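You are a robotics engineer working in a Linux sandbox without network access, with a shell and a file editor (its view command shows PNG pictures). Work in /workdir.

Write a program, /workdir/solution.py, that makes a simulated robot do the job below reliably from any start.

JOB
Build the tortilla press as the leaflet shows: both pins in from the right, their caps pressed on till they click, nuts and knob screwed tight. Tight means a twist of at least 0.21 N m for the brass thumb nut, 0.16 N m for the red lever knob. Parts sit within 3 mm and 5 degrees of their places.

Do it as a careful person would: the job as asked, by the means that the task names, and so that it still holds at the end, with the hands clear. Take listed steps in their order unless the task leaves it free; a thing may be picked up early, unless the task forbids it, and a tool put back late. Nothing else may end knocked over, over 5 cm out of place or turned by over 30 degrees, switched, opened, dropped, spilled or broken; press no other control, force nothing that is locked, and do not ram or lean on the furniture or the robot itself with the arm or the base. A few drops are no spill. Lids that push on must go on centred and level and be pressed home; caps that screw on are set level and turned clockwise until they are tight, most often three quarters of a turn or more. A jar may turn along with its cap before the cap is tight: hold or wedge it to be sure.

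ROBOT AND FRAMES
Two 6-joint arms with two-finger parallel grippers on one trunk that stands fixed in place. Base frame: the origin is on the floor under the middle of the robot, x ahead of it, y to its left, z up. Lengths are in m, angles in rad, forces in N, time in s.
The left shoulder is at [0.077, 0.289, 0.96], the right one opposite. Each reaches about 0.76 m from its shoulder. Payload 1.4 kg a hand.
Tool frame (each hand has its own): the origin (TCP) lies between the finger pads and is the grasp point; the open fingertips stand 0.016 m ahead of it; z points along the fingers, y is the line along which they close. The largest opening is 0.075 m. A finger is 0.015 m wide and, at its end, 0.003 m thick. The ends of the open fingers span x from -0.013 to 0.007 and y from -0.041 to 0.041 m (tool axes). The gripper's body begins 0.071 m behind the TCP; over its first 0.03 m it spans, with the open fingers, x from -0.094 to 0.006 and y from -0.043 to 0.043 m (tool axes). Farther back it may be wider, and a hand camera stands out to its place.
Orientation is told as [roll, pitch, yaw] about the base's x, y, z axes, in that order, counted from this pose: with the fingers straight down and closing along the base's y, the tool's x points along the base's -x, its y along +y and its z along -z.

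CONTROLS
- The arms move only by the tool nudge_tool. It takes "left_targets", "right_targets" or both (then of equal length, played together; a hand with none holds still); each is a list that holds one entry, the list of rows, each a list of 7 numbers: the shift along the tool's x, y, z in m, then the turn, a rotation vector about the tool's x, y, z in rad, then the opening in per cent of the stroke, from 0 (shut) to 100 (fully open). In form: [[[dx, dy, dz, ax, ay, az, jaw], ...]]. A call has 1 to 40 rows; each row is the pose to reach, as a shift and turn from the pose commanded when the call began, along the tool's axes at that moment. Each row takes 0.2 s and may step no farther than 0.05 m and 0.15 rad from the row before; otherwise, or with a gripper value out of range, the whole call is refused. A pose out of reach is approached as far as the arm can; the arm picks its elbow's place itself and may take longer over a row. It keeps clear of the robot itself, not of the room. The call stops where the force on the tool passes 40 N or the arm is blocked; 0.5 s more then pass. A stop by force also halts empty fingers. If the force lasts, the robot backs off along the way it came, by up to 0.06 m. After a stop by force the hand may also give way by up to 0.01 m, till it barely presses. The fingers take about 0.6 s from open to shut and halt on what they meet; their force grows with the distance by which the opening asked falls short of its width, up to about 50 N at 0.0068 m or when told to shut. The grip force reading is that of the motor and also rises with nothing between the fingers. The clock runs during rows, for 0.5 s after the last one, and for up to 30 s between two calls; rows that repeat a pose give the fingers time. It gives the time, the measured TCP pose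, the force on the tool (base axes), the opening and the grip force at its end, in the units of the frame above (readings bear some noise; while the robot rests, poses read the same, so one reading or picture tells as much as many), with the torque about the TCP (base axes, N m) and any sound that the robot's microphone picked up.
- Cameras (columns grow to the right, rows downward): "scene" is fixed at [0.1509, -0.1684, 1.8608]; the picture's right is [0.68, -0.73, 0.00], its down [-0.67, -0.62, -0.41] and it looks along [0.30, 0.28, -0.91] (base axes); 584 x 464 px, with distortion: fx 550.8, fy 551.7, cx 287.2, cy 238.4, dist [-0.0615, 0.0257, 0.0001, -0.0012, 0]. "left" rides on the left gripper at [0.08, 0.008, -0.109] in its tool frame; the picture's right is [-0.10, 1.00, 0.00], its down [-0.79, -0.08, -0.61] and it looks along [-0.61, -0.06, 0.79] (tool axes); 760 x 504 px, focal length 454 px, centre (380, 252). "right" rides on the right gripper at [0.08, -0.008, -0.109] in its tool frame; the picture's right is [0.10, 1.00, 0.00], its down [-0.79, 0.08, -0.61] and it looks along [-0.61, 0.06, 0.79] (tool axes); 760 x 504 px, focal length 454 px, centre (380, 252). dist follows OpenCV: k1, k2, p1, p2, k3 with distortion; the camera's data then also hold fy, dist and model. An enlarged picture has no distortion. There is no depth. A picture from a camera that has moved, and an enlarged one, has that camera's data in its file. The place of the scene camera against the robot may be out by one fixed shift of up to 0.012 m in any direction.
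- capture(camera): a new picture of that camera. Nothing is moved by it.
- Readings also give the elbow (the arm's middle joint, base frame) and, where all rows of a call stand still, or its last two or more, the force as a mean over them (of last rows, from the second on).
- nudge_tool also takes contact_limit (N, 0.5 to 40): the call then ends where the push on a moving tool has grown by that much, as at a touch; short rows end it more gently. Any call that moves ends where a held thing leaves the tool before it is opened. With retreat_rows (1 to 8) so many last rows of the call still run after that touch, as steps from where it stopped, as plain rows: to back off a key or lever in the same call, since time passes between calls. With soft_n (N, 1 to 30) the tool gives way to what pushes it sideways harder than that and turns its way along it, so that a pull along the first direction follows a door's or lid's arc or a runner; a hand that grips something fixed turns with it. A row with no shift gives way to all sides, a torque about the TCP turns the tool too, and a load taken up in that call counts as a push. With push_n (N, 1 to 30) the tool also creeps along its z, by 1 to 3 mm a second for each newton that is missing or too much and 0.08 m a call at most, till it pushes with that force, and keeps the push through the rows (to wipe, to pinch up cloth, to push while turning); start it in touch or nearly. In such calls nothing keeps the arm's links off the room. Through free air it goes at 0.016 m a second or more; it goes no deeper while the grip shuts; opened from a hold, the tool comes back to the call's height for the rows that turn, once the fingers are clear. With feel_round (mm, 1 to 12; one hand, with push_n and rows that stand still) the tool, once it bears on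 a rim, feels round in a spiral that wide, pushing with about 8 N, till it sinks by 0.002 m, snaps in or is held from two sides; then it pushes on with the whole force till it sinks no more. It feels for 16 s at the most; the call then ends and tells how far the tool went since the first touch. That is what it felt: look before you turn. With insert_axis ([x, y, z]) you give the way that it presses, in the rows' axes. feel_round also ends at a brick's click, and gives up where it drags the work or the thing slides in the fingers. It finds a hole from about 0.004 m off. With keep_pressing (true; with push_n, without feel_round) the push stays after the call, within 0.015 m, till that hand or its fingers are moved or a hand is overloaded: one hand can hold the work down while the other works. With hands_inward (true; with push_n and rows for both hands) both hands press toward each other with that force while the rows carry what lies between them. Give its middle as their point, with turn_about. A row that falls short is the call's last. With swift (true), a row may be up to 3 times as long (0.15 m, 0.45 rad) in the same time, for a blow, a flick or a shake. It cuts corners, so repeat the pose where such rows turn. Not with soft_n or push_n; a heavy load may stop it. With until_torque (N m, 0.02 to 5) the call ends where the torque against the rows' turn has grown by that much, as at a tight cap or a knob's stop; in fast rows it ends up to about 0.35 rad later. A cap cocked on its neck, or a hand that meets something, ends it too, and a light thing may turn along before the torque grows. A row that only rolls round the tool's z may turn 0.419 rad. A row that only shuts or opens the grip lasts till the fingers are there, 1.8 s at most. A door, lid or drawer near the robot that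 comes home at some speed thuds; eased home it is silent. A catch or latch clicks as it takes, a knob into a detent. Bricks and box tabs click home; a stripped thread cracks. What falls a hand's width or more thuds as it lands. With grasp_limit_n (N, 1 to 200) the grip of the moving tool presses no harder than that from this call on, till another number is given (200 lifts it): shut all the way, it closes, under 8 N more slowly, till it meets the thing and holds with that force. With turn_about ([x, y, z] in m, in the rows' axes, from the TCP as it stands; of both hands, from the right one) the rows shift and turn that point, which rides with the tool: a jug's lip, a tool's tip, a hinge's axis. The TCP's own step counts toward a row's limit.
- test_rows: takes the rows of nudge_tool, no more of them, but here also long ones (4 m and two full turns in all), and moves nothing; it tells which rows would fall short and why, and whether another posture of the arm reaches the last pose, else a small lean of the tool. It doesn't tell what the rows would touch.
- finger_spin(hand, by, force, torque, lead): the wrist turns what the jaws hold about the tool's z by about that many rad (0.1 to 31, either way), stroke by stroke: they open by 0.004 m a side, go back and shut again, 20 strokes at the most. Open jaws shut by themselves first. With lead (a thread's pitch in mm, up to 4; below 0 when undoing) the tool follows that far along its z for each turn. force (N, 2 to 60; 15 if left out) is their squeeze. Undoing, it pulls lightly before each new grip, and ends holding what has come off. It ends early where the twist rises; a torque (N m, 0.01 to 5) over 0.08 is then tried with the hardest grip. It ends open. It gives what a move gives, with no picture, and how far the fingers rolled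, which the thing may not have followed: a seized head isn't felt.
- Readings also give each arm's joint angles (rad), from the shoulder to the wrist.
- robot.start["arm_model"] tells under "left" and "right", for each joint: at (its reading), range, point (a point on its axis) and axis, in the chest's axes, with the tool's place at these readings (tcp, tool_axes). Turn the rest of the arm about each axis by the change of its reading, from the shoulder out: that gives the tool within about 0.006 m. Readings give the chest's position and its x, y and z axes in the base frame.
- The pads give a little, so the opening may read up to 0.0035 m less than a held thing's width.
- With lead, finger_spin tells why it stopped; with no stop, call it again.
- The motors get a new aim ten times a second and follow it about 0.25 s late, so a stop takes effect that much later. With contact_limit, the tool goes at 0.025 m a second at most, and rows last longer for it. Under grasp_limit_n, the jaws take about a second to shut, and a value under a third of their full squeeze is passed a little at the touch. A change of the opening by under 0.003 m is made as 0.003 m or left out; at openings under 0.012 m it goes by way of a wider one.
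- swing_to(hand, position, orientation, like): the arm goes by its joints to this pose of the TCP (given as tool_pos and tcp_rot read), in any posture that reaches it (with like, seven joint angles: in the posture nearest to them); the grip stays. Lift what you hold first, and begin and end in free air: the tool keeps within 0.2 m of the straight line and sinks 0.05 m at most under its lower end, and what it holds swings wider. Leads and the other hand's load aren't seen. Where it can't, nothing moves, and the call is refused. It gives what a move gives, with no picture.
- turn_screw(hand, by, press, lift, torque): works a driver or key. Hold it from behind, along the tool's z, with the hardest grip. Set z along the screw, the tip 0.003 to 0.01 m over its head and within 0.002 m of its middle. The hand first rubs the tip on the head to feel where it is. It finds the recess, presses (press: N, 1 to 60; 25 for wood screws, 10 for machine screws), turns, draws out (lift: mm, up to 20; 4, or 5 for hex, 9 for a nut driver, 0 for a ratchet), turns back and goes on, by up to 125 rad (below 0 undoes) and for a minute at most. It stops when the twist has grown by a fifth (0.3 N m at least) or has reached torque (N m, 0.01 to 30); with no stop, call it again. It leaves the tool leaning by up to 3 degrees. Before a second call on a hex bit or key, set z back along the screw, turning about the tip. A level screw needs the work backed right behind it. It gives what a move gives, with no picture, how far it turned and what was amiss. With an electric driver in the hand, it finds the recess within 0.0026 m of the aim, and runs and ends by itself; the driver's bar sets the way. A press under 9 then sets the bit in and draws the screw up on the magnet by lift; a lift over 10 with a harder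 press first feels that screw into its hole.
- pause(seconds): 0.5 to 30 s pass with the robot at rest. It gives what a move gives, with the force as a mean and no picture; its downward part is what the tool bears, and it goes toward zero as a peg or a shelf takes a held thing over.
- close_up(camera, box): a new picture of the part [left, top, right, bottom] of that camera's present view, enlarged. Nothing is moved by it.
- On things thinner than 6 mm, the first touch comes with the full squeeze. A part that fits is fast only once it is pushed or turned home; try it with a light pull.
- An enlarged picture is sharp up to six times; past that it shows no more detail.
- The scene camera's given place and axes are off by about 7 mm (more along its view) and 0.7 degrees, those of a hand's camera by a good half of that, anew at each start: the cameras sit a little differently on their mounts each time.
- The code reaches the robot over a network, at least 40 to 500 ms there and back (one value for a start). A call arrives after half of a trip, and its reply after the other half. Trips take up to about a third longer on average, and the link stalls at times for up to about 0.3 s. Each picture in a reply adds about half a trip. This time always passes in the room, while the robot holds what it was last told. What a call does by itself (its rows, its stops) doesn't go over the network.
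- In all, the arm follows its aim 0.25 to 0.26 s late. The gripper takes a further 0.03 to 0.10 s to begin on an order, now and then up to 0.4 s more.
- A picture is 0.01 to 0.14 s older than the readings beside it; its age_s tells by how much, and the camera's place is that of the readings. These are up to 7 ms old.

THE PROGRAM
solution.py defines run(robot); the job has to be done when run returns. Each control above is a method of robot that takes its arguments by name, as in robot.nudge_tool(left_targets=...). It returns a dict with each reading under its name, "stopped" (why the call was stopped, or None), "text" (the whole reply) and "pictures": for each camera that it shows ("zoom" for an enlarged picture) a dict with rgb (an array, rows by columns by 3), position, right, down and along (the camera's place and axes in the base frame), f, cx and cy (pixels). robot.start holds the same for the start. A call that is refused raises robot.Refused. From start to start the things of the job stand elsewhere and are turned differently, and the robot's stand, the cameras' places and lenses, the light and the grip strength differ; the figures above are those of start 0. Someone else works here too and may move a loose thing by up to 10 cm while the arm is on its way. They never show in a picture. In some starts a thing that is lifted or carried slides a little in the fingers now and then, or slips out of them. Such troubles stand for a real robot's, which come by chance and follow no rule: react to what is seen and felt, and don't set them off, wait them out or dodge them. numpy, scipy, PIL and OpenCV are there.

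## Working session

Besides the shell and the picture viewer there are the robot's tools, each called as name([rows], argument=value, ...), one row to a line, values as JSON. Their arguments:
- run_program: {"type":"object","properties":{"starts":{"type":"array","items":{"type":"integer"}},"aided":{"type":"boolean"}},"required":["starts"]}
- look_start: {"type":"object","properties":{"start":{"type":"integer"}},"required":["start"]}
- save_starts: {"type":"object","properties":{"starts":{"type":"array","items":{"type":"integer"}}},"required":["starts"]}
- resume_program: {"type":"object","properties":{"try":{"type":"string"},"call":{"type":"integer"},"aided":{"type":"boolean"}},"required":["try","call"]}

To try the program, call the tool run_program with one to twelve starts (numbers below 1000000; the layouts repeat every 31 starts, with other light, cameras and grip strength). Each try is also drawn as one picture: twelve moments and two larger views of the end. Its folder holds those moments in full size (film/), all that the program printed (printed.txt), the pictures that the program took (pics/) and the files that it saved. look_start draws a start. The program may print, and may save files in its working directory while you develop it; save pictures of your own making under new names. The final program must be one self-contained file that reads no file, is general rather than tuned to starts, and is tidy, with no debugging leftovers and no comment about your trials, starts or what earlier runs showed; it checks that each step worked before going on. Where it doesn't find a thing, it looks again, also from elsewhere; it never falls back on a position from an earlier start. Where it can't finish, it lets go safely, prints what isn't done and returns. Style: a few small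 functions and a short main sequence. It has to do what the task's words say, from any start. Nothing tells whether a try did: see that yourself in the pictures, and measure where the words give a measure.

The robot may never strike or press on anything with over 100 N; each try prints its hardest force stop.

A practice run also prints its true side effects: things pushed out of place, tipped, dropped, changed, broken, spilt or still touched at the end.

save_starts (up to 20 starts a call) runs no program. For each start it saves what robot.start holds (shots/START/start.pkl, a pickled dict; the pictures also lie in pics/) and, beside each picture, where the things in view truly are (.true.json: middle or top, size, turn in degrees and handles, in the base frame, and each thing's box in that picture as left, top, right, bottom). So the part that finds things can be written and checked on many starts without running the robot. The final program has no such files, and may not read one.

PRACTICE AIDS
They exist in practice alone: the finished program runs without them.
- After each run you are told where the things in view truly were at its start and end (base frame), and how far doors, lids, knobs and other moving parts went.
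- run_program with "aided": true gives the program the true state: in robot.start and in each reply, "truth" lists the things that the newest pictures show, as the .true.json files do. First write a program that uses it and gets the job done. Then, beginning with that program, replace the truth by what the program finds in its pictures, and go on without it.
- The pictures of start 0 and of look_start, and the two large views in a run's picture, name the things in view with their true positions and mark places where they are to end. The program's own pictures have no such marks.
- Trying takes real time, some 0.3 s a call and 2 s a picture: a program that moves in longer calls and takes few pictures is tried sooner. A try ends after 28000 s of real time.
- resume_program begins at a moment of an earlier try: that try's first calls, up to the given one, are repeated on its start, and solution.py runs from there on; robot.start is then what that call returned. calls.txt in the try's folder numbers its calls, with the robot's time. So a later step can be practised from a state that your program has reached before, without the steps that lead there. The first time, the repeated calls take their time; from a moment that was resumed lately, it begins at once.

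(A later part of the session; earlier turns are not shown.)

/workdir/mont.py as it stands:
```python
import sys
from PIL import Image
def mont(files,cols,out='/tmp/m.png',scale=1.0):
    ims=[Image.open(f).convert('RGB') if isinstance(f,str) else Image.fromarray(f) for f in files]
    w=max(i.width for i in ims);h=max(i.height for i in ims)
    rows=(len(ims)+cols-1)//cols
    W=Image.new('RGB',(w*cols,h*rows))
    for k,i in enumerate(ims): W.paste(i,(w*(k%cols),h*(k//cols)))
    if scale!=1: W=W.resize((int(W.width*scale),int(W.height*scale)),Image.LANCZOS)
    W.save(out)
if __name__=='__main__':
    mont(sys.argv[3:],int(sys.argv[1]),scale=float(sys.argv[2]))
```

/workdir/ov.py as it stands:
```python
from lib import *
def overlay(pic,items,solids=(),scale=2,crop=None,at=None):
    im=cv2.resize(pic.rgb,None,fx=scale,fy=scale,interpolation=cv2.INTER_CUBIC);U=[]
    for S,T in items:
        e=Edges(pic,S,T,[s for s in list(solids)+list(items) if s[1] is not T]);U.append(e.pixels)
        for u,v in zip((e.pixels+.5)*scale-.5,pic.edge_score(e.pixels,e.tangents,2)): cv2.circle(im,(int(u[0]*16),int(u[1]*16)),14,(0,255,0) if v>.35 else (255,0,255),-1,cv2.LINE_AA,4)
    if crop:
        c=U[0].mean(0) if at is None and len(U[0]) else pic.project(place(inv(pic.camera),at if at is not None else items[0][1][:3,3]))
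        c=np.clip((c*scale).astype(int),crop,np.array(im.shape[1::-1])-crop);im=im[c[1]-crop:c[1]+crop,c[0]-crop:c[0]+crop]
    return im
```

```bash
cd /workdir; cat src/j_hand.py src/k_join.py src/l_main.py
```

```text
# ---------------------------------------------------------------- picking up and putting down

def underside(kind, T):
    return place(T, kind.shape.corners)[:, 2].min()


def table_station(cell, arm, part, T):
    """The station for picking a part up from a pose, or putting it down there."""
    floor = BOARD if part.cradled and T is part.pose else underside(part.kind, T)
    return Station(arm, part.kind, [pose(.03 * Z) @ T, T], cell.obstacles(part), floor + .001)


def spot_under(part):
    """The point of the table under a part, and how far round it the table is known to be level."""
    return np.r_[place(part.pose, part.kind.centre)[:2], underside(part.kind, part.pose)], part.kind.shape.radius


def resting_places(cell, part):
    """Free poses in which the part can be put down for a while, each with an extra cost."""
    kind, plate, solids = part.kind, cell.parts["plate"], cell.obstacles(part)
    points = [point for point, size in cell.spots + [spot_under(part)] * (not part.cradled) if size > .6 * kind.shape.radius]
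    if kind.shape.radius > .09 and not kind.is_round:
        points = [point + [x, y, 0] for point in points for x, y in product((0, -.04), (0, -.035, .035))]
    if plate in cell.built and kind is not LEVER:
        points += [place(plate.pose, [x, y, .022]) for x, y in product((-.045, -.012, .04), (-.052, .052))]
        points += [place(plate.pose, [-.045, 0, .0398])] * (kind not in (LONG_PIN, SHORT_PIN))
    for point, rest in product(points, kind.rests):
        upright = abs(rest[2, 2]) > .9
        rest = pose(point - place(rest, kind.centre) * [1, 1, 0]) @ rest
        for k in range(1 if upright and kind.is_round else 12):
            T = spin(Z, k * np.pi / 6 + np.arctan2(*cell.base.pose[1::-1, 0]), point) @ rest
            cloud = place(T, kind.shape.skin) + MM * Z
            need = np.minimum(.7 * (cloud[:, 2] - point[2]), .007)
            if all((shape.distance(place(inv(P), cloud)) > need).all() for shape, P in nearby(solids, cloud)):
                yield 0 if upright else 2, T


def plan_fetch(cell, part, goals):
    """The first leg of the cheapest way to bring a part to one of the goals: two stations and a grasp."""
    starts = [table_station(cell, arm, part, part.pose) for arm in cell.arms]
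    plans = [(0, [[start, goal]]) for start in starts for goal in goals if start.arm is goal.arm]
    if best_plan(plans)[0] > 7 and len(goals) <= 2:
        for cost, T in resting_places(cell, part):
            rests = {arm: table_station(cell, arm, part, T) for arm in cell.arms}
            plans += [(cost + 1, [[start, rests[start.arm]], [rests[goal.arm], goal]]) for start in starts for goal in goals]
    _, plan, grasps = best_plan(plans)
    if plan is None:
        raise Trouble(f"no grasp brings the {part.name} to its place")
    return *plan[1][0], grasps[0]


def take_hold(cell, arm, part, grasp, like=np.eye(4), force=200):
    """Closes the fingers on a part, steering by the hand's camera."""
    hold = like @ grasp.tool
    park(cell, cell.other(arm))
    travel(cell, arm, joints_for(arm.side, part.pose @ hold @ BACK), grasp.opening)
    for back in (.018, 0):
        if part not in look(cell, arm, part):
            part.doubt(4, 4)
            if part not in look(cell, arm, part):
                raise Trouble(f"the {part.name} is not where it was")
        if back:
            arm.settle(part.pose @ hold @ pose(-back * Z), 1.5 * MM)
    arm.settle(part.pose @ hold, 1.5 * MM)
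    off = twist(inv(arm.pose) @ part.pose @ hold) * [1, 0, 1, 0, 1, 0]
    arm.grip(0, force)
    arm.grasp = Grasp(hold @ inv(pose(off[:3], off[3:])), grasp.width, 0)
    if abs(arm.width - grasp.width + .001) > .0045:
        raise Trouble(f"the fingers missed the {part.name}")


def take_over(arm, part):
    """From now on the part goes with the hand that has closed on it."""
    part.attach(arm, arm.pose @ inv(arm.grasp.tool))
    part.doubt([1, .3, 1], [1, 2, 1], arm.pose @ pose(.008 * Z))
    arm.held = part


def pick_up(cell, part, station, g):
    arm, kind = station.arm, part.kind
    take_hold(cell, arm, part, station.grasps[g], kind.likes[station.best_like(g)])
    if part.cradled:
        cell.cradles.append((CRADLES[kind], part.pose))
    elif underside(kind, part.pose) < BOARD + .01 and abs(part.pose[2, 2]) > .995:
        cell.spots.append(spot_under(part))
    take_over(arm, part)
    part.cradled, arm.carrying = False, True
    arm.move(pose(.035 * Z) @ arm.pose, .01)
    check_load(arm)


def see_load(cell, arm):
    """Looks at how the held part sits in the fingers."""
    for _ in range(3):
        seen = look(cell, arm, arm.held)
        if arm.held in seen:
            return seen
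        check_load(arm)
        arm.held.doubt([3, .3, 3], [1, 6, 1], arm.pose @ pose(.008 * Z))
    raise Trouble(f"the {arm.held.name} does not show in the fingers")


def carry(cell, station):
    """Takes the held part to the first pose of a station, and gives the like turn of the part that suits it."""
    arm, part = station.arm, station.arm.held
    see_load(cell, arm)
    station = Station(arm, part.kind, station.poses, station.solids, station.floor - .003,
                      [Grasp(inv(part.local), arm.grasp.width - .006, 0)], station.force, .09)
    like = station.best_like(0)
    if like is None:
        raise Trouble(f"the {part.name} sits badly in the fingers")
    travel(cell, arm, station.q[0, like, 0])
    return part.kind.likes[like]


def let_go(cell, arm, mate=None):
    """Takes all load off the fingers, opens them and draws back."""
    part, arm.carrying = arm.held, False
    arm.follow([arm.joints])
    if part:
        part.attach(mate, part.pose, part_spread(part.kind, part.pose, 1, 1.5))
    arm.held = None
    arm.grip(arm.grasp.opening)
    arm.move(arm.pose @ BACK, .012)


def put_down(cell, station):
    arm, part = station.arm, station.arm.held
    T = station.poses[-1] @ carry(cell, station)
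    see_load(cell, arm)
    arm.settle(pose(.008 * Z) @ T @ inv(part.local), 1.5 * MM)
    for depth in (0, .003, .006, .009, .012):
        arm.move(pose(-depth * Z) @ T @ inv(part.local), .004)
        if underside(part.kind, part.pose) - underside(part.kind, T) + depth > .0018:
            break
    let_go(cell, arm)
    part.doubt(2, 3)


def fetch(cell, part, goals):
    """Takes a part up in a grasp that suits one of the goal stations, by way of other places if need be."""
    for _ in range(4):
        locate(cell, part)
        start, end, g = plan_fetch(cell, part, goals)
        pick_up(cell, part, start, g)
        if end in goals:
            return end
        put_down(cell, end)
    raise Trouble(f"the {part.name} could not be brought to its place")


def in_the_way(cell, part, stations):
    """The loose parts that leave no passage for a part and the hand round it, and the solids of that passage."""
    loose = {other: [(other.kind.shape, other.pose)] for other in cell.parts.values()
             if other.known and other not in cell.built + [part]}
    path = [(part.kind.shape, T) for T in stations()[0].poses]
    blocking = [other for other in loose if gap_between(path, loose[other]) < .005]
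    for ignored in (blocking, loose):
        _, plan, grasps = best_plan([(0, [[station]]) for station in stations(*ignored)])
        if plan:
            station, g = plan[1][0][0], grasps[0]
            hand = [solid for q in station.q[g, station.best_like(g)] for solid in arm_solids(station.arm.side, q, .04)[:4]]
            return [other for other in ignored if gap_between(path + hand, loose[other]) < .02], path + hand
    raise Trouble(f"the place of the {part.name} is out of reach")


def places_aside(cell, part, passage):
    stations = []
    for cost, T in resting_places(cell, part):
        gap = gap_between(passage, [(part.kind.shape, T)])
        for arm in cell.arms if gap > .015 else ():
            stations.append(table_station(cell, arm, part, T))
            stations[-1].cost += cost + 5 * norm(T[:2, 3] - cell.origin[:2])
    return stations


def make_room(cell, part, stations):
    blocking, passage = in_the_way(cell, part, stations)
    for other in blocking:
        put_down(cell, fetch(cell, other, places_aside(cell, other, passage)))
# ---------------------------------------------------------------- joining the parts

class Seat:
    """The place of a part on its mate, with the most force that it may take to get it there."""

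    def __init__(self, part, mate, local, force, short=0.):
        self.part, self.mate, self.local, self.force = part, mate, local @ pose(short * Z), force
        self.entry = part.kind.entry - short

    def pose(self, height=0.):
        return self.mate.pose @ self.local @ pose(height * Z)

    def tool(self, height, aside=(0, 0)):
        return self.pose(height) @ pose([*aside, 0]) @ inv(self.part.local)

    def lead(self):
        """The held part's leading point, in the tool's axes."""
        return place(self.part.local, self.part.kind.lead)

    def offset(self):
        """Where the part's leading point is, counted from where it belongs."""
        return place(inv(self.pose()) @ self.part.pose, self.part.kind.lead) - self.part.kind.lead

    def push(self, force):
        return wrench(place(self.part.pose, self.part.kind.centre), -force * self.pose()[:3, 2])

    def stations(self, cell, arms, entry, grasps=None):
        """A function that gives the stations at this seat, as if some parts were not there."""
        poses = [self.pose(height) for height in np.linspace(entry, 0, 3 + int(entry / .07))]
        return lambda *ignored: [Station(arm, self.part.kind, poses, cell.obstacles(self.part, *ignored), BOARD + .003,
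                                         grasps, self.force) for arm in arms]


def watch(cell, arm, seat, axis):
    """Sets the free hand's camera to watch the held part meet its mate, across one of the seat's axes."""
    watcher, part = cell.other(arm), seat.part
    focus = place(seat.pose(seat.entry), part.kind.lead)
    sweeps = [solid for h in (0, seat.entry / 2) for solid in arm_solids(arm.side, joints_for(arm.side, seat.tool(h)), .075)]
    subjects = [(part.kind.shape, seat.pose(seat.entry + .004)), (seat.mate.kind.shape, seat.mate.pose)]
    return watcher if aim_camera(cell, watcher, focus, subjects, .3, 0, seat.pose()[:3, axis], sweeps) else None


def approach(cell, arm, seat, watcher, gap, aside=(0, 0)):
    """Looks at the held part and its mate, then brings the part in line, a gap short of the mate."""
    seen = see_load(cell, arm)
    seen += look(cell, watcher, seat.part, focus=place(arm.pose, seat.lead())) if watcher else []
    if cell.base not in seen:
        raise Trouble("the press is not where it was")
    T = seat.tool(seat.entry + gap, aside)
    if clearance(arm, joints_for(arm.side, T), arm.width, cell.obstacles()).min() < -.004:
        raise Trouble(f"the {seat.part.name} sits badly in the fingers")
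    arm.settle(T, 1.2 * MM, seat.lead())


def align(cell, arm, seat, aside=(0, 0)):
    approach(cell, arm, seat, watch(cell, arm, seat, 0), .01, aside)
    watcher = watch(cell, arm, seat, 1)
    for gap in (.006, .004):
        approach(cell, arm, seat, watcher, gap, aside)


def drive(arm, seat, aside=(0, 0), most=None):
    """Pushes the held part toward home in short steps, harder where it sticks; tells whether it got there."""
    force, free = 0, arm.torque
    while (height := seat.offset()[2]) > .0008:
        entering = height > seat.entry - .005
        if height > seat.entry - .03 and not force:
            arm.steer(seat.tool(height, aside), seat.lead())
        step = min(height + .001, .003 if entering else .006)
        arm.follow([joints_for(arm.side, seat.tool(height - step, aside))], push=seat.push(force))
        check_load(arm, .1)
        if entering and norm(arm.torque - free) > .3:
            return False
        if height - seat.offset()[2] > .3 * step:
            force = max(force - 1, 0)
        elif force >= (3 if entering else most or seat.force):
            return height < .0025
        else:
            force += 1 + force // 3
    return True


def insert(cell, arm, seat):
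    """Puts the held part into its seat, and tries a little to the side where it does not go in."""
    for aside in np.array([(0, 0), (0, 0), (0, 1), (0, -1), (1, 0), (-1, 0), (0, 2), (0, -2)]) * MM:
        align(cell, arm, seat, aside)
        drive(arm, seat, aside)
        cell.base.doubt([1, 1, 0], [0, 0, .4])
        check_load(arm)
        see_load(cell, arm)
        if seat.offset()[2] < .002 or seat.offset()[2] < seat.entry - .005 and drive(arm, seat, aside):
            return
        arm.move(seat.tool(seat.entry + .012), .008)
        check_load(arm)
    raise Trouble(f"the {seat.part.name} does not go into its place")


def bring(cell, seat, arms):
    """Clears the way to a seat and brings the part before it; gives the arm that holds it."""
    stations = seat.stations(cell, arms, seat.entry + .02)
    make_room(cell, seat.part, stations)
    goal = fetch(cell, seat.part, stations())
    seat.local = seat.local @ carry(cell, goal)
    return goal.arm


def place_part(cell, seat):
    arm = bring(cell, seat, cell.arms)
    insert(cell, arm, seat)
    let_go(cell, arm, seat.mate)


def hold_head(cell, seat, arms):
    """Grips the head of a pin that sticks in its hole, in a way that lets the hand push it home."""
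    roll = inv(seat.pose()) @ seat.part.pose
    seat.local = seat.local @ spin(Z, np.arctan2(roll[1, 0], roll[0, 0]))
    stations = seat.stations(cell, arms, max(seat.offset()[2], 0), HEAD_GRASPS)()
    _, plan, grasps = best_plan([(0, [[station]]) for station in stations])
    if plan is None:
        raise Trouble(f"the head of the {seat.part.name} is out of reach")
    station, g = plan[1][0][0], grasps[0]
    take_hold(cell, station.arm, seat.part, station.grasps[g], seat.part.kind.likes[station.best_like(g)])
    return station.arm


def push_pin(cell, seat):
    arm = hold_head(cell, seat, cell.arms)
    take_over(arm, seat.part)
    see_load(cell, arm)
    drive(arm, seat)
    let_go(cell, arm, seat.mate)


def fit_pin(cell, seat):
    """The long pin is carried by its shaft, where it balances, and gripped anew for the second half of its way."""
    place_part(cell, Seat(seat.part, seat.mate, seat.local, seat.force, .085 * (seat.part.kind is LONG_PIN)))
    if seat.offset()[2] > .002:
        push_pin(cell, seat)


def press_together(arm, seat, brace):
    """Presses the cap on ever harder, with the other hand pushing back on the pin; tells whether it clicked."""
    stay = brace.joints
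    for force in range(3, seat.force + 10, 3):
        brace.follow([stay] * 2, push=-seat.push(force))
        arm.follow([joints_for(arm.side, seat.tool(seat.offset()[2] - MM))] * 2, push=seat.push(force))
        if clicked := "click" in arm.reply["text"] + brace.reply["text"]:
            break
    for force in range(force - 5, -5, -5):
        for hand, way in ((arm, 1), (brace, -1)):
            hand.follow([hand.joints], push=seat.push(way * max(force, 0)))
    return clicked


def fit_cap(cell, seat):
    pin = Seat(seat.mate, seat.mate.parent, seat.mate.local, seat.force)
    arm = cell.arms[int(cell.base.pose[1, 1] < 0)]
    brace = cell.other(arm)
    make_room(cell, pin.part, pin.stations(cell, [brace], 0, HEAD_GRASPS))
    bring(cell, seat, [arm])
    align(cell, arm, seat)
    hold_head(cell, pin, [brace])
    approach(cell, arm, seat, None, .003)
    drive(arm, seat, most=3)
    press_together(arm, seat, brace)
    let_go(cell, arm, seat.mate)
    let_go(cell, brace)

# ---------------------------------------------------------------- the job

def across(x, y, z):
    """The seat of a pin whose head is at this point on the right."""
    return frame(np.array([x, y, z]) * MM, X, -Y)


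def cap_seat(pin):
    return pose((.0146 - pin.entry) * Z, np.pi * X)


STEPS = [("plate", "base", pose([0, 0, .0303]), 4, place_part),
         ("long pin", "base", across(95, -85, 42.1), 4, fit_pin),
         ("first cap", "long pin", cap_seat(LONG_PIN), 25, fit_cap),
         ("block", "plate", pose([.0261, 0, .0398]), 20, place_part),
         ("fork", "base", pose([-.11, 0, .0303]), 10, place_part),
         ("lever", "fork", pose([0, 0, .0742]), 4, place_part),
         ("short pin", "fork", across(0, -30, 75.5), 4, fit_pin),
         ("second cap", "short pin", cap_seat(SHORT_PIN), 25, fit_cap)]


def run(robot):
    cell = Cell(robot)
    survey(cell)
    for name, mate, local, force, join in STEPS:
        seat = Seat(cell.parts[name], cell.parts[mate], local, force)
        if seat.part not in cell.built:
            join(cell, seat)
            cell.built.append(seat.part)
    for arm in cell.arms:
        park(cell, arm)
```

```bash
cd /workdir; cat dev.py build.py tr.sh show.py ed.py cp.py lib.py; cat tplan.py
```

```text
# ======== development tracing (never in the final file)
import pickle,time,os,sys,json,traceback,io
np.set_printoptions(precision=1,suppress=True,linewidth=200,floatmode='fixed')
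NAMES={'press base':['base'],'pressing plate':['plate'],'pressure block':['block'],'lever fork':['fork'],'press lever':['lever'],'long pin':['long pin'],'short pin':['short pin'],'red pin cap':['first cap','second cap'],'brass thumb nut':['first nut','second nut'],'red lever knob':['knob']}
class Dev: n=0;t=0;depth=0;cell=None;looks=[];out=None;truth={};calls=[];robot=None
def log(*a):
    Dev.out.write(f"{Dev.n:4d} {Dev.t:6.1f} "+' '*Dev.depth+' '.join(str(x) for x in a)+'\n');Dev.out.flush()
def things_of(t,T):
    if isinstance(t,dict):
        if 'name' in t: T.append(t)
        else:
            for v in t.values(): things_of(v,T)
    elif isinstance(t,list):
        for v in t: things_of(v,T)
    return T
class Spy:
    def __init__(s,robot): s.robot=robot;s.start=robot.start;s.Refused=robot.Refused
    def __getattr__(s,name):
        if name.startswith('__'): raise AttributeError(name)
        def call(**k):
            try: r=getattr(s.robot,name)(**k)
            except s.robot.Refused as e: Dev.n+=1;log('REFUSED',name,e);raise
            Dev.n+=1;Dev.t=r.get('time',Dev.t);Dev.truth=things_of(r.get('truth'),[]) or Dev.truth
            Dev.calls.append((Dev.n,name,k,{a:b for a,b in r.items() if a not in('pictures','truth')}))
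            if name in('capture','close_up'):
                Dev.pic=(Dev.n,r['pictures'][k['camera'] if name=='capture' else 'zoom']);Dev.saved=False
            else:
                side=k.get('hand') or [a for a in('left','right') if a+'_targets' in k][0] if name!='pause' else 'left'
                rows=len(k[side+'_targets'][0]) if side+'_targets' in k else ''
                extra=[l for l in r['text'].splitlines() if not l.startswith(('time','left_','right_','chest','left joints','right joints'))]
                log('.',name[:5],side[0],rows,{a:b for a,b in k.items() if a not in('left_targets','right_targets','hand','position','like','orientation')} or '',
                    f"w{r[side+'_grip_width']*1e3:.1f} g{r[side+'_gripper_force']} F{r.get(side+'_mean force',r[side+'_contact_force'])} T{r[side+'_wrist_torque']}",'STOP '+str(r['stopped']) if r['stopped'] else '',*extra)
            return r
        return call
def truth_error(part):
    ts=[t for t in Dev.truth if part.name in NAMES.get(t['name'],())]
    if not ts or not part.known: return ''
    t=min(ts,key=lambda t:norm(part.middle-t['centre']))
    return f"err{(part.middle-t['centre'])*1e3} true tilt {t['tilt']} yaw {t['yaw']}"
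def statics():
    out={}
    for k,v in globals().items():
        if isinstance(v,(Kind,Shape)): out[k]=v
        if isinstance(v,Kind): out[k+'.shape']=v.shape
        if isinstance(v,dict) and k.isupper():
            for i,x in enumerate(v.values()):
                if isinstance(x,Shape): out[f'{k}.{i}']=x
    out.update({k:globals()[k] for k in('Cell','Arm','Thing','Belief','Grasp','Seat')})
    return out
class Saver(pickle.Pickler):
    def persistent_id(s,o):
        if isinstance(o,Spy): return 'robot'
        if isinstance(o,(Kind,Shape,type)): return next((k for k,v in statics().items() if v is o),None)
class Loader(pickle.Unpickler):
    def persistent_load(s,k): return Dev.robot if k=='robot' else statics()[k]
def checkpoint(tag):
    for arm in Dev.cell.arms: arm.reply={k:v for k,v in arm.reply.items() if k not in('pictures','truth')}
    with open(f'cp_{Dev.n}.pkl','wb') as f: Saver(f).dump((Dev.n,Dev.cell))
    log('== checkpoint',tag)
def short(x):
    if isinstance(x,Thing): return x.name
    if isinstance(x,Arm): return x.side
    if isinstance(x,Seat): return 'seat of '+x.part.name
    if isinstance(x,(bool,np.bool_,int,str)) or x is None: return str(x)
    if isinstance(x,float): return f'{x:.4g}'
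    if isinstance(x,Station): return f'station({x.arm.side})'
    if isinstance(x,(list,tuple)) and len(x)<5: return '['+','.join(short(y) for y in x)+']'
    return ''
def traced(name,cp=False):
    f=globals()[name]
    def g(*a,**k):
        if cp and Dev.cell: checkpoint(name)
        log('>',name,*[short(x) for x in a if short(x)]);Dev.depth+=1;t0=time.process_time()
        try: r=f(*a,**k)
        except Trouble as e: Dev.depth-=1;log('<',name,'TROUBLE',e);raise
        Dev.depth-=1
        seat=next((x for x in a if isinstance(x,Seat)),None)
        note=f'offset {seat.offset()*1e3} turn {twist(inv(seat.pose())@seat.part.pose)[3:]/DEG}' if seat and seat.part.known else ''
        if r is not None or note or time.process_time()-t0>3: log('<',name,short(r),note,f'cpu {time.process_time()-t0:.0f}')
        return r
    globals()[name]=g
for _n in 'fetch insert hold_head survey hunt search inspect plan_fetch take_hold pick_up carry let_go put_down make_room watch press_together align drive park way_round press_cap screw_down verify recover tighten'.split():
    if _n in globals(): traced(_n)
for _n in 'place_part push_pin fit_cap screw_on'.split():
    if _n in globals(): traced(_n,True)
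_track=track
def track(cell,arm,picture,thing,shape=None):
    before=inv(arm.camera.pose)@thing.pose
    fit=_track(cell,arm,picture,thing,shape)
    if not Dev.saved:
        Dev.saved=True;cv2.imwrite(f'p{Dev.pic[0]}.jpg',picture.rgb[...,::-1],[1,95])
    if thing.kind:
        Dev.looks.append(dict(n=Dev.pic[0],f=picture.f,c=picture.centre,camera=arm.camera.pose,name=thing.name,pose=thing.pose,fit=fit.pose,good=fit.good,tool=arm.pose,width=arm.width,all={p.name:p.pose for p in cell.parts.values() if p.known},truth=Dev.truth))
        if fit.count>=20: log('see' if fit.good else 'NOT',arm.side[0],thing.name,f'n{fit.count} sh{fit.share:.2f} m{fit.merit:.2f}',fit.change[:3]*1e3,fit.change[3:]/DEG,truth_error(thing))
    return fit
_settle=Arm.settle
def settle(self,T,within,point=(0,0,.01)):
    _settle(self,T,within,point);log(f'settled {self.miss(T,point)*1e3:.1f}')
Arm.settle=settle
_Cell=Cell.__init__
def init(self,robot):
    _Cell(self,robot);Dev.cell=self
    if CONFIG.get('cp'):
        Dev.n,cell=Loader(open('/workdir/runs/'+CONFIG['cp'],'rb')).load()
        self.__dict__.update(cell.__dict__)
Cell.__init__=init
_run=run
def run(robot):
    global survey
    Dev.out=open('trace.txt','w');Dev.robot=Spy(robot)
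    if CONFIG.get('cp'): survey=lambda cell:None
    if CONFIG.get('steps'): del STEPS[CONFIG['steps']:]
    try: (globals().get('experiment') or _run)(Dev.robot)
    except Exception: log(traceback.format_exc());print(traceback.format_exc()[-600:])
    checkpoint('end');pickle.dump(Dev.looks,open('looks.pkl','wb'));pickle.dump(Dev.calls,open('calls.pkl','wb'))
    print('calls',Dev.n,'time',Dev.t,'cpu',round(time.process_time()))
"""build.py -> final; build.py dev [key=value ...] [extra.py] -> traced"""
import glob,sys
s='\n'.join(open(f).read().strip('\n')+'\n\n' for f in sorted(glob.glob('/workdir/src/*.py'))).rstrip('\n')+'\n'
if sys.argv[1:]:
    cfg={a.split('=')[0]:(int(v) if (v:=a.split('=')[1]).isdigit() else v) for a in sys.argv[1:] if '=' in a}
    s+=f'\n\nCONFIG={cfg!r}\n'+open('/workdir/dev.py').read()
    for f in sys.argv[1:]:
        if f.endswith('.py'): s+='\n\n'+open(f).read()
open('/workdir/solution.py','w').write(s)
print(len(s.splitlines()),'lines')
#!/bin/bash
# tr.sh RUN FROM TO [grep -v pattern]
awk -v a=$2 -v b=$3 '($1~/^[0-9]+$/ && $1>=a && $1<=b) || /^[A-Za-z<].*(Error|Trouble)/' /workdir/runs/$1*/trace.txt | grep -v -E "${4:-^$}" | sed -e 's/true tilt/t/; s/  */ /g; s/, /,/g; s/ cpu [0-9]*//; s/ None//; s/nudge //' | cut -c1-${W:-150}
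"""show.py RUN n[:crop] ... : overlays of tracked parts on the pictures of these calls -> /tmp/m.png"""
from ov import *
from mont import mont
import sys,pickle
run=glob.glob('/workdir/runs/'+sys.argv[1]+'*')[0];looks=pickle.load(open(run+'/looks.pkl','rb'));K=dict(PARTS);ims=[]
for a in sys.argv[2:]:
    n,_,name=a.partition(':');raw=n.endswith('r');n=int(n.rstrip('r'));L=[l for l in looks if l['n']==n];l=L[-1]
    pic=Picture(dict(rgb=cv2.imread(f'{run}/p{n}.jpg')[...,::-1].copy(),f=l['f'],cx=l['c'][0],cy=l['c'][1]),l['camera'])
    names=list(dict.fromkeys(x['name'] for x in L[::-1]));items=[] if raw else [(K[m].shape,l['all'][m]) for m in names]
    name=name.replace('_',' ')
    at=place(l['all'][name],K[name].lead) if name else None
    im=overlay(pic,items,hand_solids(l['tool'],l['width'])[1:],2 if name else 1,250 if name else None,at)
    im=np.ascontiguousarray(im);cv2.putText(im,str(n),(5,20),0,.7,(255,255,0),2);ims.append(im)
mont(ims,min(len(ims),3 if ims[0].shape[1]<600 else 2))
def sub(f,a,b):
    f=glob.glob(f'/workdir/src/{f}_*.py')[0] if len(f)==1 else f
    s=open(f).read();assert s.count(a)>=1,(f,a);open(f,'w').write(s.replace(a,b,1))
def put(f,start,end,text):
    f=glob.glob(f'/workdir/src/{f}_*.py')[0]
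    s=open(f).read();a=s.index(start);b=s.index(end,a+1) if end else len(s);open(f,'w').write(s[:a]+text+s[b:])
import glob
from lib import *
import pickle,sys
CONFIG={}
_src=open('/workdir/dev.py').read()
exec(_src[:_src.index('def short')])
def load_cp(run,n):
    return Loader(open(glob.glob(f'/workdir/runs/{run}*')[0]+f'/cp_{n}.pkl','rb')).load()[1]
np.set_printoptions(precision=3,suppress=True,linewidth=170,floatmode='maxprec')
import glob
for _f in sorted(glob.glob('/workdir/src/*.py')):
    exec(compile(open(_f).read(),_f,'exec'))
np.set_printoptions(precision=4,suppress=True,linewidth=170)
from tpaint import *
import sys,time
NAMES={'press base':['base'],'pressing plate':['plate'],'pressure block':['block'],'lever fork':['fork'],'press lever':['lever'],'long pin':['long pin'],'short pin':['short pin'],'red pin cap':['first cap','second cap'],'brass thumb nut':['first nut','second nut'],'red lever knob':['knob']}
class Fake: pass
def make(s):
    r=Fake();r.start=pickle.load(open(f'shots/{s}/start.pkl','rb'));cell=Cell(r);left={k:list(v) for k,v in NAMES.items()}
    for t in truth(s):
        if left.get(t['name']):
            k,P=from_truth(t)
            if not k.is_round and 0: pass
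            cell.parts[left[t['name']].pop(0)].attach(None,P)
    cell.origin=np.r_[cell.base.middle[:2],TABLE];cell.floor=BOARD
    return cell
ALL=[("plate", "base", pose([0, 0, .0303]), 4),("long pin", "base", across(95, -85, 42.1), 6),("first cap","long pin",cap_seat(LONG_PIN),25),
 ("block", "plate", pose([.0261, 0, .0398]), 20),("fork", "base", pose([-.11, 0, .0303]), 10),("first nut","base",pose([-.11,.068,.0423]),3),("second nut","base",pose([-.11,-.068,.0423]),3),
 ("lever", "fork", pose([0, 0, .0742]), 4),("short pin", "fork", across(0, -30, 75.5), 6),("second cap","short pin",cap_seat(SHORT_PIN),25),("knob","lever",pose([.2287,0,.0121]),3)]
def desc(st,g):
    like=st.best_like(g);q=st.q[g,like,-2];T=tool_pose(st.arm.side,q)
    return f"{np.degrees(np.arccos(min(1,-T[2,2]))):.0f}"+(f"/{room(q):.2f}" if room(q)<.25 else "")
if __name__=='__main__':
  for s in map(int,sys.argv[1:]):
    cell=make(s);out=[];t0=time.time()
    for name,mate,local,force in ALL:
        part=cell.parts[name];seat=Seat(part,cell.parts[mate],local,force)
        if not part.known: out.append(name+' ?');continue
        arms=cell.arms
        if part.kind is CAP: arms=[cell.arms[int(cell.base.pose[1,1]<0)]]
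        txt=name[:1]+name[-3:]+':'
        try:
            stations=seat.stations(cell,arms,part.kind.entry+.02);jobs=[(part,stations)]
            if part.kind is CAP: jobs=[(seat.mate,Seat(seat.mate,seat.mate,np.eye(4),25).stations(cell,[cell.other(arms[0])],0))]+jobs
            for pp,ss in jobs:
              blocking,passage=in_the_way(cell,pp,ss)
              for o in blocking:
                a,b,g=plan_fetch(cell,o,places_aside(cell,o,passage))
                txt+=f"[{o.name} {a.arm.side[0].upper()}{desc(a,g)}>{desc(b,g)} {(place(inv(cell.base.pose),b.poses[-1][:3,3])*1000).round()}]"
                cell.spots.append(spot_under(o));o.attach(None,b.poses[-1])
            for k in range(3):
                goals=stations()
                a,b,g=plan_fetch(cell,part,goals)
                txt+=f"{a.arm.side[0].upper()}{desc(a,g)}>{desc(b,g)} "
                if part.cradled: cell.cradles.append((CRADLES[part.kind],part.pose))
                elif underside(part.kind,part.pose)<BOARD+.01 and abs(part.pose[2,2])>.995: cell.spots.append(spot_under(part))
                part.cradled=False
                if b in goals: break
                part.attach(None,b.poses[-1])
        except Trouble as e: txt+='FAIL '+str(e)[:9]
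        out.append(txt)
        part.attach(seat.mate,seat.pose());cell.built.append(part)
        if part.kind is CAP:
            pin=seat.mate;st=Station(cell.other(arms[0]),pin.kind,[pin.pose],cell.obstacles(pin),BOARD+.003,force=25)
            p,_,g=best_plan([(0,[[st]])]);out[-1]+='brace '+(desc(st,g[0]) if g else 'FAIL')
    print(s,f'{time.time()-t0:.0f}s',' | '.join(out))
```

```bash
cd /workdir; W=200 ./tr.sh 015 170 250 'see . base|see . plate'; ls runs/015*/ | head -30
```

```text
 170 298.2 . l 2 w17.7 g56.2 F[0.5,-0.6,-1.8] T[-0.07,-0.02,0.12] 
 171 299.3 . l 2 w17.7 g55.8 F[-0.3,-2.3,-0.3] T[-0.09,0.02,0.01] 
 172 300.4 . l 2 w17.7 g56.1 F[0.9,-1.7,-0.9] T[-0.07,0.02,0.1] 
 173 301.4 . l 2 w17.7 g56.0 F[-0.9,0.3,-0.6] T[-0.08,0.02,0.03] 
 173 301.4 < drive True offset [ 2.1 -0.5 0.7] turn [-0.2 -0.2 -0.3]
 173 301.4 > let_go left base
 174 302.5 . l 2 w17.7 g56.2 F[-1.1,-0.5,2.2] T[-0.02,0.03,0.15] 
 175 304.0 . l 4 {'grasp_limit_n': 200} w34.7 g0.1 F[-1.21,1.15,0.8] T[0.02,-0.01,-0.01] 
 176 305.7 . l 5 w34.7 g0.1 F[0.6,-0.5,-0.3] T[-0.02,-0.01,0.02] 
 176 305.7 < push_pin offset [ 3.1 -0.5 2.4] turn [-0.3 -0.3 -0.6]
 176 305.7 > make_room long pin
 176 305.7 > make_room first cap
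 176 305.7 > fetch first cap [station(left)]
 176 305.7 > inspect first cap
 176 305.7 > park left
 177 313.8 . l 36 w34.7 g0.0 F[0.12,0.32,0.05] T[0.01,0.0,-0.04] 
 178 321.9 . r 35 w23.2 g0.2 F[-1.08,-0.69,0.15] T[0.02,-0.03,0.0] 
 179 321.9 > way_round right first cap
 179 321.9 < way_round -0.06822
 179 321.9 see r first cap n56 sh0.73 m0.62 [-1.1 1.0 -7.5] [-1.7 7.5 0.0] err[ 0.3 3.8 -2.8] t 90 yaw 180.0
 180 329.9 . r 30 w23.2 g0.1 F[-0.16,-0.23,0.51] T[0.01,0.01,0.0] 
 181 329.9 > way_round right first cap
 181 329.9 < way_round -0.3223
 181 329.9 see r first cap n63 sh0.73 m0.61 [-2.0 -3.0 -1.9] [ 1.2 -5.8 -0.0] err[2.9 2.4 0.3] t 90 yaw 180.0
 182 338.3 . r 34 w23.2 g0.1 F[0.16,-0.11,0.41] T[-0.05,-0.01,0.01] 
 183 338.3 > way_round right first cap
 183 338.3 < way_round 0.7396
 183 338.3 see r first cap n108 sh0.74 m0.69 [-1.0 2.9 1.4] [-0.5 -2.7 -0.0] err[0.0 3.6 1.6] t 90 yaw 180.0
 184 346.4 . r 31 w23.2 g0.1 F[-0.1,-0.19,0.94] T[0.0,-0.01,0.01] 
 185 346.4 > way_round right first cap
 185 346.4 < way_round 0.2683
 185 346.4 see r first cap n100 sh0.72 m0.52 [-0.3 -1.1 0.2] [-0.7 0.2 -0.0] err[0.4 3.7 1.8] t 90 yaw 180.0
 185 346.4 < inspect True
 185 346.4 > plan_fetch first cap [station(left)]
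 185 346.4 < plan_fetch [station(left),station(left),]
 185 346.4 > pick_up first cap station(left)
 185 346.4 > take_hold left first cap
 185 346.4 > park right
 186 352.7 . r 26 w23.2 g0.0 F[0.48,-0.51,-0.12] T[-0.04,-0.05,0.03] 
 187 361.2 . l 39 w34.7 g0.0 F[0.42,-0.85,0.05] T[0.05,0.01,0.01] 
 188 361.2 see l first cap n57 sh0.76 m0.60 [ 0.3 4.6 -1.3] [ 0.3 -0.1 0.0] err[-0.8 4.3 1.8] t 90 yaw 180.0
 189 362.8 . l 3 w34.7 g0.0 F[-1.0,1.9,0.5] T[0.01,0.0,-0.02] 
 190 363.9 . l 2 w34.7 g0.0 F[-1.3,1.6,1.1] T[-0.02,-0.01,0.01] 
 190 363.9 settled 1.0
 191 363.9 see l first cap n57 sh0.72 m0.61 [ 1.0 1.0 -0.0] [ 0.1 -0.2 0.0] err[-0.9 4.3 1.7] t 90 yaw 180.0
 192 365.3 . l 2 w34.7 g0.0 F[-1.9,3.1,1.9] T[-0.03,-0.01,0.0] 
 192 365.3 settled 0.8
 193 366.8 . l 4 {'grasp_limit_n': 200} w20.7 g56.4 F[-1.17,3.07,1.62] T[-0.03,0.19,0.03] 
 194 368.5 . l 5 w16.6 g56.2 F[-0.6,-0.8,-0.6] T[-0.02,0.0,0.0] 
 194 368.5 < fetch station(left)
 194 368.5 > carry station(left)
 195 368.5 see l first cap n32 sh0.79 m0.81 [ 4.1 -0.9 0.8] [ 0.3 -1.2 -0.0] err[-0.9 4.7 2.6] t 90 yaw 178.0
 196 375.8 . l 31 w16.6 g56.4 F[-0.13,-0.26,0.61] T[0.06,-0.02,-0.01] heard: thud
 196 375.8 < carry
 196 375.8 > align left seat of first cap
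 196 375.8 > watch left seat of first cap 0
 197 383.7 . r 33 w23.2 g0.2 F[-1.01,-0.96,0.15] T[0.01,-0.01,0.0] 
 197 383.7 < watch right offset [-1.1 -0.4 32.6] turn [ 0.2 0.1 -0.1]
 198 383.7 NOT l long pin n42 sh0.64 m0.31 [ 0.8 -0.2 0.1] [0.2 0.7 0.0] err[-6.3 6.8 -1.5] t 90 yaw 176.0
 198 383.7 see l first cap n32 sh0.78 m0.72 [-0.8 0.2 1.1] [ 0.6 1.2 -0.0] err[-8.1 8.6 0.7] t 93 yaw 170.0
 199 383.7 see r first cap n85 sh0.75 m0.60 [ 0.8 0.2 -0.8] [ 0.3 -0.6 -0.0] err[-8.3 7.9 0.2] t 93 yaw 170.0
 200 385.6 . l 2 w16.6 g55.8 F[1.5,0.2,-0.8] T[-0.05,0.02,0.01] 
 200 385.6 settled 0.9
 200 385.6 > watch left seat of first cap 1
 201 394.1 . r 36 w23.2 g0.2 F[-0.26,0.09,-0.07] T[0.03,0.0,-0.03] 
 201 394.1 < watch right offset [ 0.1 0.1 23.7] turn [ 0.0 0.0 -0.1]
 202 394.1 see l first cap n31 sh0.73 m0.62 [-0.2 0.0 0.1] [ 0.1 0.0 -0.0] err[-8.7 8.2 0.3] t 92 yaw 172.0
 203 394.1 see r long pin n23 sh0.64 m0.42 [ 0.5 -0.6 -0.2] [ 0.5 0.4 -0.0] err[-6.3 6.7 -1.4] t 90 yaw 176.0
 203 394.1 see r first cap n82 sh0.72 m0.61 [ 0.2 -0.1 -0.0] [ 0.5 0.9 -0.0] err[-8.7 7.7 -0.8] t 92 yaw 172.0
 204 396.0 . l 2 w16.6 g56.0 F[1.7,0.4,0.8] T[-0.03,0.03,-0.02] 
 205 397.1 . l 2 w16.6 g56.3 F[1.0,0.5,-1.0] T[-0.03,-0.01,-0.01] 
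 205 397.1 settled 0.9
 206 397.1 see l first cap n31 sh0.76 m0.66 [-0.1 0.0 0.1] [-0.0 0.0 -0.0] err[-8.6 7.8 -0.2] t 91 yaw 175.0
 207 397.1 see r long pin n23 sh0.66 m0.38 [ 0.1 -0.2 -0.0] [0.1 0.1 0.0] err[-6.3 6.6 -1.4] t 90 yaw 176.0
 207 397.1 see r first cap n81 sh0.70 m0.60 [0.2 0.2 0.3] [ 0.2 0.2 -0.0] err[-8.7 7.9 -0.3] t 91 yaw 175.0
 208 398.8 . l 2 w16.6 g55.6 F[0.8,0.7,0.3] T[-0.03,0.04,-0.01] 
 209 399.9 . l 2 w16.6 g55.8 F[-0.3,0.4,-0.6] T[0.01,-0.01,0.0] 
 209 399.9 settled 1.0
 209 399.9 < align offset [ 0.5 -0.8 18.6] turn [-0.1 0.0 -0.3]
 209 399.9 > hold_head seat of long pin [right]
 209 399.9 > take_hold right long pin
 209 399.9 > park left
 210 406.4 . r 28 w34.3 g0.0 F[-0.42,-0.56,0.43] T[0.01,-0.01,0.04] 
 211 406.4 see r long pin n66 sh0.68 m0.63 [-1.7 0.8 -1.1] [-0.5 -0.9 0.0] err[-5.9 7.8 -0.9] t 90 yaw 176.0
 212 408.1 . r 3 w34.3 g0.1 F[-1.9,0.0,1.3] T[-0.03,-0.05,-0.01] 
 212 408.1 settled 0.9
 213 408.1 see r long pin n65 sh0.61 m0.65 [-0.3 0.1 0.4] [ 0.0 0.0 -0.0] err[-6.0 7.7 -0.7] t 90 yaw 176.0
 214 409.5 . r 2 w34.3 g0.1 F[-1.4,-1.9,1.4] T[0.06,0.03,0.01] 
 214 409.5 settled 1.2
 215 410.9 . r 4 {'grasp_limit_n': 200} w17.7 g56.3 F[-0.25,-0.58,1.72] T[-0.06,0.01,0.03] 
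 215 410.9 < hold_head right offset [-0.2 0.7 -0.6] turn [ 0.1 -0.3 -0.0]
 216 410.9 see l first cap n31 sh0.75 m0.74 [-0.0 -0.0 0.1] [0.0 0.0 0.0] err[-8.3 9.1 -0.4] t 90 yaw 175.0
 217 412.4 . l 2 w16.6 g56.4 F[1.6,-0.6,0.6] T[0.02,0.01,0.01] 
 218 413.5 . l 2 w16.6 g56.6 F[0.1,0.6,0.7] T[0.01,-0.01,-0.01] 
 219 414.5 . l 2 w16.6 g55.6 F[-0.1,0.7,0.2] T[0.01,0.03,0.05] 
 219 414.5 settled 1.0
 219 414.5 > drive left seat of first cap
 220 415.6 . l 2 w16.6 g56.2 F[2.6,0.3,1.1] T[0.01,0.01,0.02] 
 221 416.7 . l 2 w16.6 g56.2 F[1.2,1.0,-0.5] T[0.04,0.03,0.0] 
 222 417.7 . l 2 w16.6 g55.9 F[0.6,1.4,-0.4] T[0.02,-0.02,0.0] 
 223 418.9 . l 2 w16.6 g56.4 F[-0.3,1.5,0.3] T[0.0,0.0,0.0] 
 224 419.9 . l 2 w16.6 g55.6 F[0.1,3.6,2.8] T[0.0,0.0,-0.01] 
 225 421.0 . l 2 w16.6 g56.4 F[-1.1,0.0,0.0] T[0.0,0.04,-0.01] 
 226 422.1 . l 2 w16.6 g56.0 F[0.5,2.7,4.0] T[0.01,0.06,-0.06] 
 227 423.2 . l 2 w16.6 g55.7 F[-4.3,1.8,3.5] T[0.0,0.01,-0.01] 
 228 424.3 . l 2 w16.6 g56.9 F[-0.7,4.4,5.3] T[0.02,0.04,0.02] 
 229 425.3 . l 2 w16.6 g55.5 F[-0.2,3.1,4.6] T[0.02,0.04,0.0] 
 230 426.4 . l 2 w16.6 g55.9 F[-0.5,5.6,4.0] T[0.06,0.03,-0.04] 
 230 426.4 < drive True offset [-0.8 0.4 1.1] turn [-0.4 -0.5 -0.0]
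 230 426.4 > press_together left seat of first cap right
 231 427.7 . r 3 w17.7 g56.2 F[-0.6,-2.2,1.3] T[-0.01,0.03,0.05] 
 232 429.0 . l 3 w16.6 g56.0 F[-1.59,4.18,3.86] T[0.05,0.02,-0.01] 
 233 430.2 . r 3 w17.7 g56.0 F[-1.3,-5.7,2.8] T[-0.07,0.02,0.09] 
 234 431.5 . l 3 w16.6 g56.4 F[-3.1,5.5,3.2] T[0.16,0.0,0.02] 
 235 432.8 . r 3 w17.7 g55.6 F[-2.7,-8.0,0.3] T[-0.13,-0.01,0.05] 
 236 434.1 . l 3 w16.6 g55.6 F[-2.6,8.4,1.8] T[0.19,0.0,0.02] 
 237 435.4 . r 3 w17.7 g55.9 F[-2.3,-10.0,1.1] T[0.01,0.02,0.05] 
 238 436.6 . l 3 w16.6 g55.8 F[-0.4,9.8,2.7] T[0.21,0.01,0.04] 
 239 437.9 . r 3 w17.7 g55.9 F[0.9,-12.1,2.4] T[-0.35,0.03,0.01] 
 240 439.2 . l 3 w16.6 g55.8 F[-1.9,12.9,3.6] T[0.29,-0.03,0.07] 
 241 440.5 . r 3 w17.7 g56.2 F[0.5,-14.6,2.8] T[-0.22,0.05,0.03] 
 242 441.8 . l 3 w16.6 g55.7 F[0.6,15.8,4.1] T[0.29,0.04,0.11] 
 243 443.1 . r 3 w17.7 g55.8 F[-2.9,-18.6,0.0] T[-0.19,-0.03,0.1] 
 244 444.3 . l 3 w16.6 g55.7 F[-2.4,19.3,3.3] T[0.44,-0.08,0.06] heard: snap
 245 445.6 . r 3 w17.7 g56.3 F[-3.4,-20.6,-2.5] T[-0.26,-0.02,0.14] 
 246 446.9 . l 3 w16.6 g56.2 F[-2.6,22.6,3.1] T[0.36,-0.1,0.04] 
 247 448.2 . r 3 w17.7 g56.1 F[-0.9,-22.1,-0.3] T[-0.2,0.02,0.11] 
 248 449.4 . l 3 w16.6 g56.4 F[-0.8,26.1,2.6] T[0.43,0.01,0.01] 
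 249 450.7 . r 3 w17.7 g56.1 F[-0.8,-24.0,0.0] T[-0.26,-0.02,0.08] 
 250 452.0 . l 3 w16.6 g55.8 F[-1.7,27.0,-0.6] T[0.5,-0.06,0.06] 
<run_path>.Trouble: the left arm was stopped
calls.pkl
calls.txt
cp_124.pkl
cp_252.pkl
cp_65.pkl
film
film.png
looks.pkl
p10.jpg
p12.jpg
p121.jpg
p127.jpg
p132.jpg
p137.jpg
p14.jpg
p17.jpg
p179.jpg
p181.jpg
p183.jpg
p185.jpg
p188.jpg
p19.jpg
p191.jpg
p195.jpg
p198.jpg
p199.jpg
p202.jpg
p203.jpg
p206.jpg
p207.jpg
```

View /workdir/start0/pics/000_scene.png

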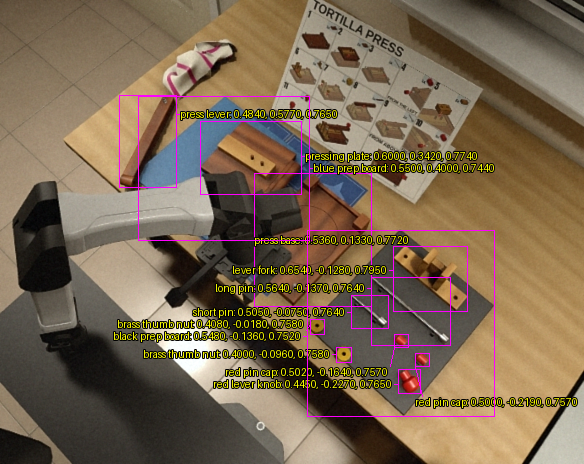

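```bash
cd /workdir; python show.py 015 179r:first_cap 181r:first_cap 183r:first_cap 185r:first_cap 188:first_cap 191:first_cap
```

```text
(no output)
```

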